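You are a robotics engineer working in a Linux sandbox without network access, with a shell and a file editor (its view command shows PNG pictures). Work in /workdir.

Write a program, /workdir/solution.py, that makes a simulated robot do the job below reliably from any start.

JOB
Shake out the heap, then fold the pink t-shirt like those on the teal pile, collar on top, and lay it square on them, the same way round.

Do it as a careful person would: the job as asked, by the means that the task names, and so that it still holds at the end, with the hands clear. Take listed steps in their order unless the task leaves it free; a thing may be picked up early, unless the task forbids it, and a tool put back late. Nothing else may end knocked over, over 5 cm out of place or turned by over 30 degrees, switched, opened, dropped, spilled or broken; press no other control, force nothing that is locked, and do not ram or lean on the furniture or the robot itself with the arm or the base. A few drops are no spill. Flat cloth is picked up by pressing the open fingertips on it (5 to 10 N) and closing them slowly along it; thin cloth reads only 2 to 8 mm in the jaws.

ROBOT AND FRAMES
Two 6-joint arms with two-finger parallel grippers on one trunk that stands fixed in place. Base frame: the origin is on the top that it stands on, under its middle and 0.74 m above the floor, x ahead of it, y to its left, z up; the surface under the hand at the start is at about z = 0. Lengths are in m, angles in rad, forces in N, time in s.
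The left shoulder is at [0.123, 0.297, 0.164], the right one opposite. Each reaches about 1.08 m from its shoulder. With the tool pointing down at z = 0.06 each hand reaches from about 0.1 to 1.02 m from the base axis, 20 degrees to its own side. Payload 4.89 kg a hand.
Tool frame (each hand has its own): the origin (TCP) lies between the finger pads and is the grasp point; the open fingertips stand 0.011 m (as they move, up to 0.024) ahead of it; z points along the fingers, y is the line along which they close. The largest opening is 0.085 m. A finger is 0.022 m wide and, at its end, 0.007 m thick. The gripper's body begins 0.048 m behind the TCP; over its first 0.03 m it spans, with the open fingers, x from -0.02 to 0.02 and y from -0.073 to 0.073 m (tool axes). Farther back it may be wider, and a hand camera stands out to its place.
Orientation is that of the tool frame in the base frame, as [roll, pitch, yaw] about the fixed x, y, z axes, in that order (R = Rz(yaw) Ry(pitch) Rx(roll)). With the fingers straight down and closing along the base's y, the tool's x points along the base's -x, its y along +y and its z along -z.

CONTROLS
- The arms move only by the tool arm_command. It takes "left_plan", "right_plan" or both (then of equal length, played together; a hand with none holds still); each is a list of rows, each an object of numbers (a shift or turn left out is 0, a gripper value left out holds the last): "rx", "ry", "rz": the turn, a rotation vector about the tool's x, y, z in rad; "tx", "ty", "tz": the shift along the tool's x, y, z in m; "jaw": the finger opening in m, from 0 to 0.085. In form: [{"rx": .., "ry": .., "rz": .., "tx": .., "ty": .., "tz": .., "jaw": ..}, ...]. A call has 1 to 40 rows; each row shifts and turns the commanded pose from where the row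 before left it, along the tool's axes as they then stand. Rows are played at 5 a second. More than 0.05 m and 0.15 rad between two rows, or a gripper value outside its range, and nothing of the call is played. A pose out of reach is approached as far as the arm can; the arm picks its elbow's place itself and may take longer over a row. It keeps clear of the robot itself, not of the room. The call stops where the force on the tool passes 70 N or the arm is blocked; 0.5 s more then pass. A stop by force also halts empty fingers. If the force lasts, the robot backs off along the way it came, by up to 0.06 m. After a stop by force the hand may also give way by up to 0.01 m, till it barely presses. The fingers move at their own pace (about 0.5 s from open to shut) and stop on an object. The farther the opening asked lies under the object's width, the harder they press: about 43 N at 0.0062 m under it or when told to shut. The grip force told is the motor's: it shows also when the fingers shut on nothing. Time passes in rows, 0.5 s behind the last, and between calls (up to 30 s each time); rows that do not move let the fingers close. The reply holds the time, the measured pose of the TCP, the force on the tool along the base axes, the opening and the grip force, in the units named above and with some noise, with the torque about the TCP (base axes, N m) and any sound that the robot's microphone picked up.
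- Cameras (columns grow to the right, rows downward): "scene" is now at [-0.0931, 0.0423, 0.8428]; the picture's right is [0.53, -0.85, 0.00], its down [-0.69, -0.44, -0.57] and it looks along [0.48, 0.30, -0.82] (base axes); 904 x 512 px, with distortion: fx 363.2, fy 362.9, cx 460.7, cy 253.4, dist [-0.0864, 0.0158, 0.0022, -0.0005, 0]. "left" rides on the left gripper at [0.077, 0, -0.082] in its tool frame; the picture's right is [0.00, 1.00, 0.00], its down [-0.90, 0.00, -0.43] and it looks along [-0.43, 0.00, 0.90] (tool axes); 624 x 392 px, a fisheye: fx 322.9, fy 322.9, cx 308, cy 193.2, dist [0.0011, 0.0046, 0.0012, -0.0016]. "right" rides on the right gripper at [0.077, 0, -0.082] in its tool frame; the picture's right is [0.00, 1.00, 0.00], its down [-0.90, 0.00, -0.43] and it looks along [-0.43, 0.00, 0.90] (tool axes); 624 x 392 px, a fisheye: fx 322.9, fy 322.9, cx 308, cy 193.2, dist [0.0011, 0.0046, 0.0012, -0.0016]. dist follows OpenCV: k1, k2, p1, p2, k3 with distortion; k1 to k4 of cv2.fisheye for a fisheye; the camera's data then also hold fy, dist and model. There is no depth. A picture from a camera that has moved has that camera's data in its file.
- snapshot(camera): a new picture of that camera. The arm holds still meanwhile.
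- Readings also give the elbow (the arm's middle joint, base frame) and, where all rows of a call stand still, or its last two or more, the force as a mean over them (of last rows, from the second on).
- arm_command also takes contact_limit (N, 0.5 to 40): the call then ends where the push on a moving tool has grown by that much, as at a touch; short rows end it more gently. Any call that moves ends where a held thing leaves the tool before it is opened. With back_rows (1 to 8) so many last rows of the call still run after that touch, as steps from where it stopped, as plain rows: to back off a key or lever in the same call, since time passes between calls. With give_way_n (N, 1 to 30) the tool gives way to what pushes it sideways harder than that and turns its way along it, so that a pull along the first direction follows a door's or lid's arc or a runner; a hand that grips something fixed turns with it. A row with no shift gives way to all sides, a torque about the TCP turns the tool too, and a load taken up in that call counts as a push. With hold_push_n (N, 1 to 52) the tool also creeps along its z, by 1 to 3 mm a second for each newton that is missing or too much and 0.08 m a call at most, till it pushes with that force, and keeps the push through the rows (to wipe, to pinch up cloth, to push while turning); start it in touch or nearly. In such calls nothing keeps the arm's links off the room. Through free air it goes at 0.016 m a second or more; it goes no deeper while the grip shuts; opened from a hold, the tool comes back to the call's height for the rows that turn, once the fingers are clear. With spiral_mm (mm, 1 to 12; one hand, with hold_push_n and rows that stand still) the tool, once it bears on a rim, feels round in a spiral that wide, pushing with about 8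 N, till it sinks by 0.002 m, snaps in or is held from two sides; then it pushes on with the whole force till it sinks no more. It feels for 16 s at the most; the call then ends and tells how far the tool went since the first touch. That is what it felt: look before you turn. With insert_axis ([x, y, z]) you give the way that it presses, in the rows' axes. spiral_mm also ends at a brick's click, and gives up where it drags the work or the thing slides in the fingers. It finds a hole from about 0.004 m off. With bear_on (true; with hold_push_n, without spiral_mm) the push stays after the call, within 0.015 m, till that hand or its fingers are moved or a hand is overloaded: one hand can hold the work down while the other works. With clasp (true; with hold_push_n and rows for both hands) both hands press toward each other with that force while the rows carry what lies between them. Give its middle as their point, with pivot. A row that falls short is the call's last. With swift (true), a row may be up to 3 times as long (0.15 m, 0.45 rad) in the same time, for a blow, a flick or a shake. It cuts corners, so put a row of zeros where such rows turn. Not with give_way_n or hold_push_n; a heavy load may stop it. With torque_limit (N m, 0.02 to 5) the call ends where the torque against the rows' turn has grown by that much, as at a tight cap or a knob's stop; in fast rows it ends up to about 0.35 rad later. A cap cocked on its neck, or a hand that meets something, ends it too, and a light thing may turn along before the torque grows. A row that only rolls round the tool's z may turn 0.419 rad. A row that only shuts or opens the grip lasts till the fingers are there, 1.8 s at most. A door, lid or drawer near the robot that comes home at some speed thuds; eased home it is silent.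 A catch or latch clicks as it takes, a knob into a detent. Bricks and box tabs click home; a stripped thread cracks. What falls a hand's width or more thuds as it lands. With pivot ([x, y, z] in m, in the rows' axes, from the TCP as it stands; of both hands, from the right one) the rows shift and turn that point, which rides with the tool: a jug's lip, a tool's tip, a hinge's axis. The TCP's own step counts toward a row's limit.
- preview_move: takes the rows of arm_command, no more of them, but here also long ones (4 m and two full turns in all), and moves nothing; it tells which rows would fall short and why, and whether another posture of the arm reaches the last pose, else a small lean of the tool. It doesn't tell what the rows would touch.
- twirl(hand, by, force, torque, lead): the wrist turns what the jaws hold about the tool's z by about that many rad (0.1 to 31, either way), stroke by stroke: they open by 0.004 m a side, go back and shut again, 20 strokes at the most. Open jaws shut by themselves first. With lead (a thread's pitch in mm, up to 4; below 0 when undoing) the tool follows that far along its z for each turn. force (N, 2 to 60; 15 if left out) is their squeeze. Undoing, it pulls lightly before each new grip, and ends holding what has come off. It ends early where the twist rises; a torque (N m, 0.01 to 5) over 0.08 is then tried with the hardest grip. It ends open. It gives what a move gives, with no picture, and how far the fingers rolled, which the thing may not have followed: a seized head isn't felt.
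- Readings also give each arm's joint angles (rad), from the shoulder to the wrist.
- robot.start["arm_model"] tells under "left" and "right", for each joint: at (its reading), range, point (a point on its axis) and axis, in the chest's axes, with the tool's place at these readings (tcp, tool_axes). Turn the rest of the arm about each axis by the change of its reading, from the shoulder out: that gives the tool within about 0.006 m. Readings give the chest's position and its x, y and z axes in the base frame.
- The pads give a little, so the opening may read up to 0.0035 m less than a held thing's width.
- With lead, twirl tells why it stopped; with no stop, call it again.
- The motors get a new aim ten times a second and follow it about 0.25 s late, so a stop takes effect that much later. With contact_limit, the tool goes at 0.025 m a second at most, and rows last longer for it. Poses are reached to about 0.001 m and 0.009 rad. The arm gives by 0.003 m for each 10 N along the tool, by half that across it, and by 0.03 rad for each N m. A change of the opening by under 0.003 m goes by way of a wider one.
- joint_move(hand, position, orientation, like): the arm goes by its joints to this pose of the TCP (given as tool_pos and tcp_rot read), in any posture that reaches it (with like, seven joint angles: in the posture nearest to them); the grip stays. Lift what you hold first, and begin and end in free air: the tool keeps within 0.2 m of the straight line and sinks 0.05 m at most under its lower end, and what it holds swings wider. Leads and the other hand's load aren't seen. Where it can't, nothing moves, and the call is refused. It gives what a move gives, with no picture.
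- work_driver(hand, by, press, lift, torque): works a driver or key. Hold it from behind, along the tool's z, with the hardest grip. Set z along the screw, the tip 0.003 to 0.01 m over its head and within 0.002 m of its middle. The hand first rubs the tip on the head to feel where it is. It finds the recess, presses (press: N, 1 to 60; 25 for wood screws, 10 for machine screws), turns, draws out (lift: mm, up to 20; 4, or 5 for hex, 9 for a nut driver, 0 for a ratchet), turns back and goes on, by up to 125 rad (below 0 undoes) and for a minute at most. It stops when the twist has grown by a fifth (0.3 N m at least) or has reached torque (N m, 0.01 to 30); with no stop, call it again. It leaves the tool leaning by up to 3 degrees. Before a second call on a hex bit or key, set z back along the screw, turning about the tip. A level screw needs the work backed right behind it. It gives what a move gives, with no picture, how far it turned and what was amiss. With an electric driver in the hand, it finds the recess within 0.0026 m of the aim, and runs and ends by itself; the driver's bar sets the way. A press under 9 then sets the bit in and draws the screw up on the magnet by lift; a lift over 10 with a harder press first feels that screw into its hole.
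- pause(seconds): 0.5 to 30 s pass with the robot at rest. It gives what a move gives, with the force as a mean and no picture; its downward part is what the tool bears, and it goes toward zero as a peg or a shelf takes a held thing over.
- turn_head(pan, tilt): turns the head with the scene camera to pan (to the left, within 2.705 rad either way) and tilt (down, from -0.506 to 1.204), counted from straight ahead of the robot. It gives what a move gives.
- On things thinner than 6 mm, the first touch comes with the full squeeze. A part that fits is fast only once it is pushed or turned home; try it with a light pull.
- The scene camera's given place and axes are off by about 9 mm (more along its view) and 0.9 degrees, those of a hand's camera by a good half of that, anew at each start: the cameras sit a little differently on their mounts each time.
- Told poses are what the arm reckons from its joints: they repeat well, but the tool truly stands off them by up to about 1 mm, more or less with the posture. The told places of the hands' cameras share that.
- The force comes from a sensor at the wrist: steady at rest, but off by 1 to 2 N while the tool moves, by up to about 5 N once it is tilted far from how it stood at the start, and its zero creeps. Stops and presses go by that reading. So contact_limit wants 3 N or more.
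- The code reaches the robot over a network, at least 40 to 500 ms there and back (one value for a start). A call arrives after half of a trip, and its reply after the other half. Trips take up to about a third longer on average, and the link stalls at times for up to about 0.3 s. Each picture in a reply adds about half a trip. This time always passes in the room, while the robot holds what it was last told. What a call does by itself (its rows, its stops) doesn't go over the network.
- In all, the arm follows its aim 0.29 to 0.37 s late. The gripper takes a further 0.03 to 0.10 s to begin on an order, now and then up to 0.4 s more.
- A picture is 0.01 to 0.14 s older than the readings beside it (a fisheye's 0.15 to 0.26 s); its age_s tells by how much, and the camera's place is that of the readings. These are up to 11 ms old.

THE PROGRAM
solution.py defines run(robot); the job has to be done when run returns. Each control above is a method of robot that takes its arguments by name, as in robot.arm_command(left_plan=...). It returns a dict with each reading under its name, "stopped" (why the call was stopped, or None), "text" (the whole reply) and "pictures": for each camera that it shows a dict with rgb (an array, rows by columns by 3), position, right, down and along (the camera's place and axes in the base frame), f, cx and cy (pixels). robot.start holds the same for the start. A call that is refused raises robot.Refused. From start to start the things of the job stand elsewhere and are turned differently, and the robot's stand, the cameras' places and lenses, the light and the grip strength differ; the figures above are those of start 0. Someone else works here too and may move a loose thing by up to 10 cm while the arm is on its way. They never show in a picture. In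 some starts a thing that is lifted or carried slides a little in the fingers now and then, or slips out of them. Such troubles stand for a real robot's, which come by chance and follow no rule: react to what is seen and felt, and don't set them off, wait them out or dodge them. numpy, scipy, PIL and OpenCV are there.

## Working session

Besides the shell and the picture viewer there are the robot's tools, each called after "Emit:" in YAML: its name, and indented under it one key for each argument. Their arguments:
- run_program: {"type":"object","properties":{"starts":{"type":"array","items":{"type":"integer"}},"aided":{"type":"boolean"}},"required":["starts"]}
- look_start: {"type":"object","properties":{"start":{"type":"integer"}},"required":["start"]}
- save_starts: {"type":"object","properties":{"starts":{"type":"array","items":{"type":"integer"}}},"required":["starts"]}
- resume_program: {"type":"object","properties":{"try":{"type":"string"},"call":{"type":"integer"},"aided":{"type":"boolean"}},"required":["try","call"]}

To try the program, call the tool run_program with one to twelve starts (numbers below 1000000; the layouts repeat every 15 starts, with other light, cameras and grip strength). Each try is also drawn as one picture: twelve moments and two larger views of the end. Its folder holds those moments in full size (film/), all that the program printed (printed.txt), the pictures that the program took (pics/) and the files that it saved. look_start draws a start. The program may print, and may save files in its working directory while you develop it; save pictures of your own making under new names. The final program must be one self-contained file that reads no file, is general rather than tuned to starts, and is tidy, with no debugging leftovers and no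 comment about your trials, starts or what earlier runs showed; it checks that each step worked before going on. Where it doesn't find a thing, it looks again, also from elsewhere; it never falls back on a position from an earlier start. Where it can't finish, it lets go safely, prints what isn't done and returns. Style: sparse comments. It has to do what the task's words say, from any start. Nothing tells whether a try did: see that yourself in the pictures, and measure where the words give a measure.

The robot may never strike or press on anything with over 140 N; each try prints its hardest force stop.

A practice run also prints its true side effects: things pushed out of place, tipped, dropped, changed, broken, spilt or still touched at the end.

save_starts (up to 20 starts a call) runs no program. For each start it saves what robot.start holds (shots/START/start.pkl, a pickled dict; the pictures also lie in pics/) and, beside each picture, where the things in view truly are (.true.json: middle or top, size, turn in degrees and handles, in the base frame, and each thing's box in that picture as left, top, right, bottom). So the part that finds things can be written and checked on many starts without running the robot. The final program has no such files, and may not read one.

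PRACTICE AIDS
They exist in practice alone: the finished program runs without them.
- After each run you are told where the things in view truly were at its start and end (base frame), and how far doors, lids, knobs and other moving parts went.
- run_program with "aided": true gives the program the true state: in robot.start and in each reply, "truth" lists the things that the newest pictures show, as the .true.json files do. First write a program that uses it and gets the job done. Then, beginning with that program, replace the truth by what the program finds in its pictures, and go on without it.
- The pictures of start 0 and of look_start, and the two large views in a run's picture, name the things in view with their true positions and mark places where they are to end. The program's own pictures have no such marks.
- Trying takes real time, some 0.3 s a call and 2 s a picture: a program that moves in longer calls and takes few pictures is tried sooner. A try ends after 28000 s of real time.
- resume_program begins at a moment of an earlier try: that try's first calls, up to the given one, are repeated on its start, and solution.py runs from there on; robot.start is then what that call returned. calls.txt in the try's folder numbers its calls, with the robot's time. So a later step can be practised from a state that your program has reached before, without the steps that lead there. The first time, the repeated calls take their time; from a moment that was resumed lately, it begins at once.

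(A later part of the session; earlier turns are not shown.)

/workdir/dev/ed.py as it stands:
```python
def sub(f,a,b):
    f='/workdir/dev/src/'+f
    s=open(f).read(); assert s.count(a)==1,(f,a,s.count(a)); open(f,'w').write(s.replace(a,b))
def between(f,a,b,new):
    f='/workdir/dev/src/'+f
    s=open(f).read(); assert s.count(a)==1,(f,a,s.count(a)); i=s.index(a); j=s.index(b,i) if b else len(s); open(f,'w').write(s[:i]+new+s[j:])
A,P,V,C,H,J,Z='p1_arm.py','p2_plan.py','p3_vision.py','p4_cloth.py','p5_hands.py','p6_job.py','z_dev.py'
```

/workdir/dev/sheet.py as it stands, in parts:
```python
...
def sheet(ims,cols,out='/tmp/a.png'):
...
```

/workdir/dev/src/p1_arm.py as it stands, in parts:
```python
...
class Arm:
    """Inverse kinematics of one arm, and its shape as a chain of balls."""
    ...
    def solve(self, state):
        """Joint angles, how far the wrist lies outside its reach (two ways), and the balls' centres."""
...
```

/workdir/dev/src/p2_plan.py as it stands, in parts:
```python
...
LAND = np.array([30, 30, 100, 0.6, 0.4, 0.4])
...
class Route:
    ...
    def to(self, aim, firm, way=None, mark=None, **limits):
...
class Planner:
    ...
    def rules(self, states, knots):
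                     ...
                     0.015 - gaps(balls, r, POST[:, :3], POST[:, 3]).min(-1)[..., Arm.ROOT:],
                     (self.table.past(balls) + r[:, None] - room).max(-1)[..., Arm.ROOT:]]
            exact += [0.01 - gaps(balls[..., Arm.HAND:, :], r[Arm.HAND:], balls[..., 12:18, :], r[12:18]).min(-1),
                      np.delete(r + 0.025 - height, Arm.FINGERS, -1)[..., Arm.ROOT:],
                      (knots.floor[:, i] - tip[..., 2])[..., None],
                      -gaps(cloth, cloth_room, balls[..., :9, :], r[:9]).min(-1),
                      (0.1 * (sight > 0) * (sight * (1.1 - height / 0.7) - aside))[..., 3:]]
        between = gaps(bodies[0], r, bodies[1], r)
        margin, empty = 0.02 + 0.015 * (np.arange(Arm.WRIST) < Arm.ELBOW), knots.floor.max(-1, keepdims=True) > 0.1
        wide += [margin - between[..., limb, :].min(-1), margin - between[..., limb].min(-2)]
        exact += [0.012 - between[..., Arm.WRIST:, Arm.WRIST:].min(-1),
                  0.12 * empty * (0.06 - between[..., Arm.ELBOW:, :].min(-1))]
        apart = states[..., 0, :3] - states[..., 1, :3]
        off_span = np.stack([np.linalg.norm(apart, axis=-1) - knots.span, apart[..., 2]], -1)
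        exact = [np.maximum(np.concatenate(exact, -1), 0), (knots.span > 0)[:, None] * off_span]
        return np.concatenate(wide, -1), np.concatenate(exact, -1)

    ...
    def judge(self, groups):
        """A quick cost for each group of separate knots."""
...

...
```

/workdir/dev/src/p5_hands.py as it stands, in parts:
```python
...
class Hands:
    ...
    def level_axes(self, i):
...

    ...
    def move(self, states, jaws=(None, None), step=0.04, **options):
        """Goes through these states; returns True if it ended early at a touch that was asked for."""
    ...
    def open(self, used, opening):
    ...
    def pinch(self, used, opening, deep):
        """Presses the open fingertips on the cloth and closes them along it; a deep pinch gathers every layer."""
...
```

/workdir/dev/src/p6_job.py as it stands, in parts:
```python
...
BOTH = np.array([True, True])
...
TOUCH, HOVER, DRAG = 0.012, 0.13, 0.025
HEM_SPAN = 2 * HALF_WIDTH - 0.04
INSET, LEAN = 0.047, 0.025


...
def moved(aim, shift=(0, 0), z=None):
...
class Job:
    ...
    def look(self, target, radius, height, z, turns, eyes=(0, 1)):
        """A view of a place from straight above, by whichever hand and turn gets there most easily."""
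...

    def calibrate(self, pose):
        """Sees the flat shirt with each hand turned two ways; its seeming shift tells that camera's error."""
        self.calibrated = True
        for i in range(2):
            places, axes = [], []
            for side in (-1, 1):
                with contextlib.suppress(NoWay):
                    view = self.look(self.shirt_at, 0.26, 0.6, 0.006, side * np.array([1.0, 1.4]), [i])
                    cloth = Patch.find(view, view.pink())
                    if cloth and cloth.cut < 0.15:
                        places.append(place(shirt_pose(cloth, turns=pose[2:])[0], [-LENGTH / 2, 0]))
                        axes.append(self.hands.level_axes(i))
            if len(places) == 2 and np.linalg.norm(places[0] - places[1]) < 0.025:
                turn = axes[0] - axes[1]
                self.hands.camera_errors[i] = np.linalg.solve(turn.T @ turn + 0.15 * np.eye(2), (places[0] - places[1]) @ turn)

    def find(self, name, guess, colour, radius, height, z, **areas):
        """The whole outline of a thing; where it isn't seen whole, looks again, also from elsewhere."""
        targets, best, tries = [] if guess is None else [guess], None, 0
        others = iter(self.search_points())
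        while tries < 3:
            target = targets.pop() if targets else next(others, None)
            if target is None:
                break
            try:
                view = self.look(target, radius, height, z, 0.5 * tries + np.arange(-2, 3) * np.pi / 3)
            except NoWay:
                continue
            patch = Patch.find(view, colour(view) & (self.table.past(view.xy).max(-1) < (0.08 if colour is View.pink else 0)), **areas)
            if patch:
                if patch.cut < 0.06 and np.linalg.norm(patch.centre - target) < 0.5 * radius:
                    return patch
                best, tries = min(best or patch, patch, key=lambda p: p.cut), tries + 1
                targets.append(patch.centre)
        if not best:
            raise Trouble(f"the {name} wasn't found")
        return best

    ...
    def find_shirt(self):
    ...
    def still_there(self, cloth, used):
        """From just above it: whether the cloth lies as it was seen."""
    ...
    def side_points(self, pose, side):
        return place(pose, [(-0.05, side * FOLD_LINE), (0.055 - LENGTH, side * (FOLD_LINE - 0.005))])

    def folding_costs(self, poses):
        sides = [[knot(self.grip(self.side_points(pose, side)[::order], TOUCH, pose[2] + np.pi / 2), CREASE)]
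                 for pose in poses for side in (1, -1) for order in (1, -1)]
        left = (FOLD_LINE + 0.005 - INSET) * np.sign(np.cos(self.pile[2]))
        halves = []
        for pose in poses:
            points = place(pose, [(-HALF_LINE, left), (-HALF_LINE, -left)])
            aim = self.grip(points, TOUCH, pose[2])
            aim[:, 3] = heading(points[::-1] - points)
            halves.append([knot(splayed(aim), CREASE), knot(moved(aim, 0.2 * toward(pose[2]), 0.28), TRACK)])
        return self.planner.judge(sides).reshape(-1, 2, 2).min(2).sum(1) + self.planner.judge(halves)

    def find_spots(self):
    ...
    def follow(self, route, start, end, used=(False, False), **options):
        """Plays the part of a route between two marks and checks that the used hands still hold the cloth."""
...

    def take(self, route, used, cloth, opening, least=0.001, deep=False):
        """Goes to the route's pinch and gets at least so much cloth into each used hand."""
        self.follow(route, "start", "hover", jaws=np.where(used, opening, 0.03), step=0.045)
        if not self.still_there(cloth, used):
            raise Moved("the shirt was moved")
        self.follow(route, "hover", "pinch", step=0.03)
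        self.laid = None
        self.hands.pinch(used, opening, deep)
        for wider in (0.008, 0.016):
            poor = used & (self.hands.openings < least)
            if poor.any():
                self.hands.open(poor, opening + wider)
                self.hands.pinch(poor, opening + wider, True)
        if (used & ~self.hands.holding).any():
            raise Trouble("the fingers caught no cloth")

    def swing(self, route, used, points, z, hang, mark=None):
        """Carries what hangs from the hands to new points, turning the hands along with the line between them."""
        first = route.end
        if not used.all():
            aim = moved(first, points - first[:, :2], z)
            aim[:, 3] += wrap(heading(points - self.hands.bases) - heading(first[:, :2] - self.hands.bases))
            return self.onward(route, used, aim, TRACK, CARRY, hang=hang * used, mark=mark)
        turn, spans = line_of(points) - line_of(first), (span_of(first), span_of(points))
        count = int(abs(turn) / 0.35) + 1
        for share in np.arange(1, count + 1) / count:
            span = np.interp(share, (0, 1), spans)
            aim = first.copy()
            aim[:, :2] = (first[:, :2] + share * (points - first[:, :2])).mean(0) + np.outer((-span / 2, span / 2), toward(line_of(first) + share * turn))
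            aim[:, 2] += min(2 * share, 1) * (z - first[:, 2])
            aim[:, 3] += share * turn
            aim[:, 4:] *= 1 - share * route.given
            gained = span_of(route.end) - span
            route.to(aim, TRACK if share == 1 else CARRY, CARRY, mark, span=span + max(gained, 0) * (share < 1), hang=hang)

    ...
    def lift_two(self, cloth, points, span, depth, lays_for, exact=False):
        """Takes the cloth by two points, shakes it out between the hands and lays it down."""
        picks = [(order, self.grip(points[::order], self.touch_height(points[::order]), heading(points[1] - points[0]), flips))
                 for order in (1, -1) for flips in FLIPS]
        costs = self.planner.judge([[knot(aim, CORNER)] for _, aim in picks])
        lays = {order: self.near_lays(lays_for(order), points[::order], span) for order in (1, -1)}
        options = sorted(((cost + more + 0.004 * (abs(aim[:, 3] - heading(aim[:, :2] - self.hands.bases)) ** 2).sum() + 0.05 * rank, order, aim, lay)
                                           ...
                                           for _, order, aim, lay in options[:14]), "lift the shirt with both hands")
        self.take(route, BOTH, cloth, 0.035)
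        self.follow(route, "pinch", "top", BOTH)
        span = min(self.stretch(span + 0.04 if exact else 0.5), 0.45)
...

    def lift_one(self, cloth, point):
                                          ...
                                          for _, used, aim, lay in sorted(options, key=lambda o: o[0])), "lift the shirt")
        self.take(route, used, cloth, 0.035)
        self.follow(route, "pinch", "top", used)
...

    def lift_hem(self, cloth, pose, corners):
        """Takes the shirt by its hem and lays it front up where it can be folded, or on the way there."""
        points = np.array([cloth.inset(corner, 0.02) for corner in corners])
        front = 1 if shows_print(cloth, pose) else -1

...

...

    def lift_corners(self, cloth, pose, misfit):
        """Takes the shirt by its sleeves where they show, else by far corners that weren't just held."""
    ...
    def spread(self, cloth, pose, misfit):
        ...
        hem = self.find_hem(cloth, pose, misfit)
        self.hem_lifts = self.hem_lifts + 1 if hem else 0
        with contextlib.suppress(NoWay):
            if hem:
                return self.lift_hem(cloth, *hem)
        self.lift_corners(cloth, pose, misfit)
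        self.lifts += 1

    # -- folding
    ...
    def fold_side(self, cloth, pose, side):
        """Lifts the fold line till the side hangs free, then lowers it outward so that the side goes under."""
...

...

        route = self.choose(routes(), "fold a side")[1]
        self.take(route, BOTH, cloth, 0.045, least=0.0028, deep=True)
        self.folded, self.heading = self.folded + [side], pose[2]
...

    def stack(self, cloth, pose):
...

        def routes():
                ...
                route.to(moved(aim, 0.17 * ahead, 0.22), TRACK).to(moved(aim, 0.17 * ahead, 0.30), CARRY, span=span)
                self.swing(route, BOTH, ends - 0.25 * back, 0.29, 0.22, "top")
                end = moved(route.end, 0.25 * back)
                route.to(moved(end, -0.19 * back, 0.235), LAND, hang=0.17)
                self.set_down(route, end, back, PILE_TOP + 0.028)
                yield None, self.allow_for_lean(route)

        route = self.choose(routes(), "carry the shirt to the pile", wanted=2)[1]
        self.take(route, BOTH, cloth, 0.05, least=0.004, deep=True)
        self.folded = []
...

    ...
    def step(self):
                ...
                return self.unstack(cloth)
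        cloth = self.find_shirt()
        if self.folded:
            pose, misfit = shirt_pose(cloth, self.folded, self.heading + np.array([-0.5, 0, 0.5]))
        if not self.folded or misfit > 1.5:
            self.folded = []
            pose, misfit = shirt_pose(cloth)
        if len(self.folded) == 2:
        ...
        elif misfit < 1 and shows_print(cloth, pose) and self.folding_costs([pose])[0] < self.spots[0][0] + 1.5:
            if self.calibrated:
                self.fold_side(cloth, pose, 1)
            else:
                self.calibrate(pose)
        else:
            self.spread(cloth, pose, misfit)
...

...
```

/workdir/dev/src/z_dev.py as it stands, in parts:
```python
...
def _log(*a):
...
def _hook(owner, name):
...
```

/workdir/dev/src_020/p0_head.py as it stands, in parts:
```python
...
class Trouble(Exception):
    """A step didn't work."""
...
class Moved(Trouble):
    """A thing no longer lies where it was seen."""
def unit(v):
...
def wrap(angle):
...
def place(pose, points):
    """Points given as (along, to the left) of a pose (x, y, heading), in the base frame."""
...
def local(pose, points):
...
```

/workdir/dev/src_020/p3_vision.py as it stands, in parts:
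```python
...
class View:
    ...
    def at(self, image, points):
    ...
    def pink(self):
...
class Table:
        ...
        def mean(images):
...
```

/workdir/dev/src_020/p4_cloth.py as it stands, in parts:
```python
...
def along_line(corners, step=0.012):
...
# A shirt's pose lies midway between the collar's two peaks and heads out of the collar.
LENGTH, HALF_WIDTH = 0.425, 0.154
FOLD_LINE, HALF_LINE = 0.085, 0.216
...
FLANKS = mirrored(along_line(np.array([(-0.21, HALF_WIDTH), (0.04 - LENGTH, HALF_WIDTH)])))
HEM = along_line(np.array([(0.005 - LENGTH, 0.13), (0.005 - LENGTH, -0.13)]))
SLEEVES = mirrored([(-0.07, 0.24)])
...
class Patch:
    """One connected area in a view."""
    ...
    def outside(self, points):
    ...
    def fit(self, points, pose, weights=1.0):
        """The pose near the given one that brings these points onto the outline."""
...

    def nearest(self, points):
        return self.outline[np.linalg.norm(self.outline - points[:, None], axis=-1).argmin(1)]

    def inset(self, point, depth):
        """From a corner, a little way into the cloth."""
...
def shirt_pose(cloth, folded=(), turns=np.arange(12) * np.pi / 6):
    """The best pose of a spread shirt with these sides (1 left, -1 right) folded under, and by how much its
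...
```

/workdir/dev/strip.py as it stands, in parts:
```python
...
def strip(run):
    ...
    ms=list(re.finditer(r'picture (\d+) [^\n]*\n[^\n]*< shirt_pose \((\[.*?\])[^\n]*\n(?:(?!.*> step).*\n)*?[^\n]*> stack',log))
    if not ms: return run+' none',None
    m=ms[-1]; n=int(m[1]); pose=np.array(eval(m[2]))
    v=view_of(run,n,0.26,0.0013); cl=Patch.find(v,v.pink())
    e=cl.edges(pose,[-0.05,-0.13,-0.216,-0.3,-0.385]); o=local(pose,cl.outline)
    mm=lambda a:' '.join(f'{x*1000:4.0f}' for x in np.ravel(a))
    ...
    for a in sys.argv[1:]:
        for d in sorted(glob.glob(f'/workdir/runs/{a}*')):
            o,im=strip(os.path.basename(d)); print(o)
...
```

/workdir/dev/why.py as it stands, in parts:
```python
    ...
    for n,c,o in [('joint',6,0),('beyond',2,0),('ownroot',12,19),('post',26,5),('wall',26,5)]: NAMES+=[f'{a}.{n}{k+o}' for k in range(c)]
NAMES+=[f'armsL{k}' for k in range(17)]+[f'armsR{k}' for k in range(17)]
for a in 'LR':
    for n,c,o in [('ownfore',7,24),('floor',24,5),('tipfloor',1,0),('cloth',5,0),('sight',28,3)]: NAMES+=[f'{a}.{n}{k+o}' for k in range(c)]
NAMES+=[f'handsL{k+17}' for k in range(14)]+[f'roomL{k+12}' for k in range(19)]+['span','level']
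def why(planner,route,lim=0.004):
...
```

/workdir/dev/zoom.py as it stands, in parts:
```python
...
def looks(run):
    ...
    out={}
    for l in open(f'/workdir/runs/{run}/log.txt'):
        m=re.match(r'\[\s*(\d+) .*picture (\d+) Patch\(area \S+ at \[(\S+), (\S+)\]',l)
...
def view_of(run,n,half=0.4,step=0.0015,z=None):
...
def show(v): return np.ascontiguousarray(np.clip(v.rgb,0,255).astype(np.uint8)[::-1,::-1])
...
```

```bash
cd /workdir/dev; cat > t.py <<'E'
from ed import *
sub(P,"""        margin, empty = 0.02 + 0.015 * (np.arange(Arm.WRIST) < Arm.ELBOW), knots.floor.max(-1, keepdims=True) > 0.1
        wide += [margin - between[..., limb, :].min(-1), margin - between[..., limb].min(-2)]
        exact += [0.012 - between[..., Arm.WRIST:, Arm.WRIST:].min(-1),""","""        margin, empty = 0.023 + 0.012 * (np.arange(Arm.HAND) < Arm.ELBOW), knots.floor.max(-1, keepdims=True) > 0.1
        wide += [margin - between[..., :Arm.HAND, :].min(-1), margin - between[..., :Arm.HAND].min(-2)]
        exact += [0.012 - between[..., Arm.HAND:, Arm.HAND:].min(-1),""")
sub(C,"LENGTH, HALF_WIDTH = 0.425, 0.154","LENGTH, HALF_WIDTH = 0.435, 0.154")
sub(C,"HEM = along_line(np.array([(0.005 - LENGTH, 0.13), (0.005 - LENGTH, -0.13)]))","HEM = along_line(np.array([(-LENGTH, 0.13), (-LENGTH, -0.13)]))")
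sub(J,"""        return self.planner.judge(sides).reshape(-1, 2, 2).min(2).sum(1) + self.planner.judge(halves)
""","""        turns = wrap(np.array(poses)[:, 2] - self.pile[2])
        return self.planner.judge(sides).reshape(-1, 2, 2).min(2).sum(1) + self.planner.judge(halves) + (turns / 2) ** 4
""")
between(J,"    def calibrate(self","    def find(self",'''    def calibrate(self):
        """Sees the shirt with each hand turned two ways; its seeming shift tells that camera's error."""
        self.calibrated = True
        for i in range(2):
            patches, axes = [], []
            for side in (-1, 1):
                with contextlib.suppress(NoWay):
                    view = self.look(self.shirt_at, 0.26, 0.6, 0.006, side * np.array([1.0, 1.4]), [i])
                    patches.append(Patch.find(view, view.pink()))
                    axes.append(self.hands.level_axes(i))
            if len(patches) == 2 and all(patch and patch.cut < 0.25 for patch in patches):
                shift, turn = patches[0].shift_from(patches[1]), axes[0] - axes[1]
                if np.linalg.norm(shift) < 0.03:
                    self.hands.camera_errors[i] = np.linalg.solve(turn.T @ turn + 0.15 * np.eye(2), shift @ turn)

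''')
sub(C,"""    def nearest(self, points):""","""    def shift_from(self, other):
        \"\"\"How far it seems to have moved since another view.\"\"\"
        both = ndimage.binary_erosion(self.view.seen & other.view.seen, iterations=12)
        points = other.outline[self.view.at(both, other.outline) > 0.5][::4]
        return self.fit(points - other.centre, np.r_[other.centre, 0])[:2] - other.centre

    def nearest(self, points):""")
sub(J,"""            if self.calibrated:
                self.fold_side(cloth, pose, 1)
            else:
                self.calibrate(pose)
""","""            self.fold_side(cloth, pose, 1)
""")
sub(J,"""        cloth = self.find_shirt()
        if self.folded:
""","""        cloth = self.find_shirt()
        if not self.calibrated and cloth.area > 0.08:
            self.calibrate()
            cloth = self.find_shirt()
        if self.folded:
""")
between(J,"    def take(self","    def swing(",'''    def take(self, route, used, cloth, opening, least, deep):
        """Goes to the route's pinch and gets at least so much cloth into each used hand."""
        self.follow(route, "start", "hover", jaws=np.where(used, opening, 0.03), step=0.045)
        if not self.still_there(cloth, used):
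            raise Moved("the shirt was moved")
        self.follow(route, "hover", "pinch", step=0.03)
        self.hands.pinch(used, opening, deep)
        for wider in (0.008, 0.016):
            poor, missed = used & (self.hands.openings < least), used & (self.hands.openings < 0.0015)
            if poor.any():
                self.hands.open(poor, opening + wider)
                if missed.any():
                    now = self.hands.state
                    raised = moved(now, z=now[:, 2] + 0.015 * missed)
                    inward = 0.009 * missed[:, None] * unit(cloth.centre - now[:, :2])
                    self.hands.move([raised, moved(raised, inward), moved(now, inward, now[:, 2] + 0.004 * missed)])
                self.hands.pinch(poor, opening + wider, True)
        if (used & ~self.hands.holding).any():
            raise Trouble("the fingers caught no cloth")
        self.laid = None

''')
sub(J,"""        self.take(route, BOTH, cloth, 0.035)
""","""        self.take(route, BOTH, cloth, 0.035, HEM_LEAST if exact else 0.0015, deep=exact)
""")
sub(J,"self.take(route, used, cloth, 0.035)","self.take(route, used, cloth, 0.035, 0.0015, deep=False)")
sub(J,"0.045, least=0.0028, deep=True","0.045, 0.0028, deep=True")
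sub(J,"0.05, least=0.004, deep=True","0.05, 0.004, deep=True")
sub(J,"cloth.inset(corner, 0.02) for corner in corners","cloth.inset(corner, HEM_INSET) for corner in corners")
sub(J,"HEM_SPAN = 2 * HALF_WIDTH - 0.04\n","HEM_SPAN = 2 * HALF_WIDTH - 0.04\nHEM_INSET, HEM_LEAST, TAPER, PULL = 0.026, 0.0034, 0.005, 0.0\n")
sub(J,"(FOLD_LINE - 0.005))])","(FOLD_LINE - TAPER))])")
sub(J,"""        self.hem_lifts = self.hem_lifts + 1 if hem else 0
        with contextlib.suppress(NoWay):
            if hem:
                return self.lift_hem(cloth, *hem)
        self.lift_corners(cloth, pose, misfit)
        self.lifts += 1
""","""        with contextlib.suppress(NoWay):
            if hem:
                self.lift_hem(cloth, *hem)
                self.hem_lifts += 1
                return
        self.hem_lifts = 0
        self.lift_corners(cloth, pose, misfit)
        self.lifts += 1
""")
sub(J,"""                self.swing(route, BOTH, ends - 0.25 * back, 0.29, 0.22, "top")
                end = moved(route.end, 0.25 * back)
                route.to(moved(end, -0.19 * back, 0.235), LAND, hang=0.17)
""","""                self.swing(route, BOTH, ends - (0.25 + PULL) * back, 0.29, 0.22, "top")
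                end = moved(route.end, (0.25 + PULL) * back)
                route.to(moved(end, -(0.19 + PULL) * back, 0.235), LAND, hang=0.17)
""")
sub(Z,'''    return r


@_hook(Hands, "within_reach")''','''        if "short" in r["text"]:
            _log("text", r["text"][:400].replace("\\n", " "))
    return r


@_hook(Hands, "within_reach")''')
E
python t.py; sed -i "s/NAMES+=\[f'armsL{k}' for k in range(17)\]+\[f'armsR{k}' for k in range(17)\]/NAMES+=[f'armsL{k}' for k in range(24)]+[f'armsR{k}' for k in range(24)]/; s/f'handsL{k+17}' for k in range(14)/f'handsL{k+24}' for k in range(7)/" why.py
cat > flat.py <<'E'
from zoom import *
import os
def wr(cloth,pose):
    v=cloth.view; a,b=np.moveaxis(local(pose,v.xy),-1,0)
    grey=np.log(v.rgb.sum(-1)+1)
    lines=ndimage.gaussian_laplace(grey,0.003/v.step)*(0.003/v.step)**2
    body=(a<-0.24)&(a>0.035-LENGTH)&(cloth.distance<-0.015)
    return np.sqrt(np.mean(lines[body]**2))*1000,np.percentile(lines[body],98)*1000
ims=[]
for a in sys.argv[1:]:
  for d in sorted(glob.glob(f'/workdir/runs/{a}*')):
    run=os.path.basename(d); log=open(d+'/log.txt').read(); last=None
    for m in re.finditer(r'picture (\d+) Patch\(area (\S+)[^\n]*\n[^\n]*< shirt_pose \((\[.*?\]), ([\d.]+)',log):
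        if float(m[4])<1.25 and float(m[2])>0.115 and m[3][:5]!=last:
            last=m[3][:5]
            v=view_of(run,int(m[1]),0.4); cl=Patch.find(v,v.pink()); pose,mf=shirt_pose(cl,turns=[eval(m[3])[2]])
            h=cl.outside(place(pose,HEM)); w=wr(cl,pose)
            t=f'{run[1:3]}/{run[9:]}:{m[1]} m{mf:.2f} h{h.mean()*1000:.0f},{h.max()*1000:.0f} w{w[0]:.0f},{w[1]:.0f}'
            vv=view_of(run,int(m[1]),0.26,0.52/250); im=show(vv); cv2.putText(im,t,(2,14),0,0.45,(0,0,0),3); cv2.putText(im,t,(2,14),0,0.45,(255,255,255),1); ims.append((w[1],im))
ims.sort(key=lambda i:i[0]); print(len(ims)); sheet([i[1] for i in ims],8)
E
python flat.py 020 022
```

```text
37
```

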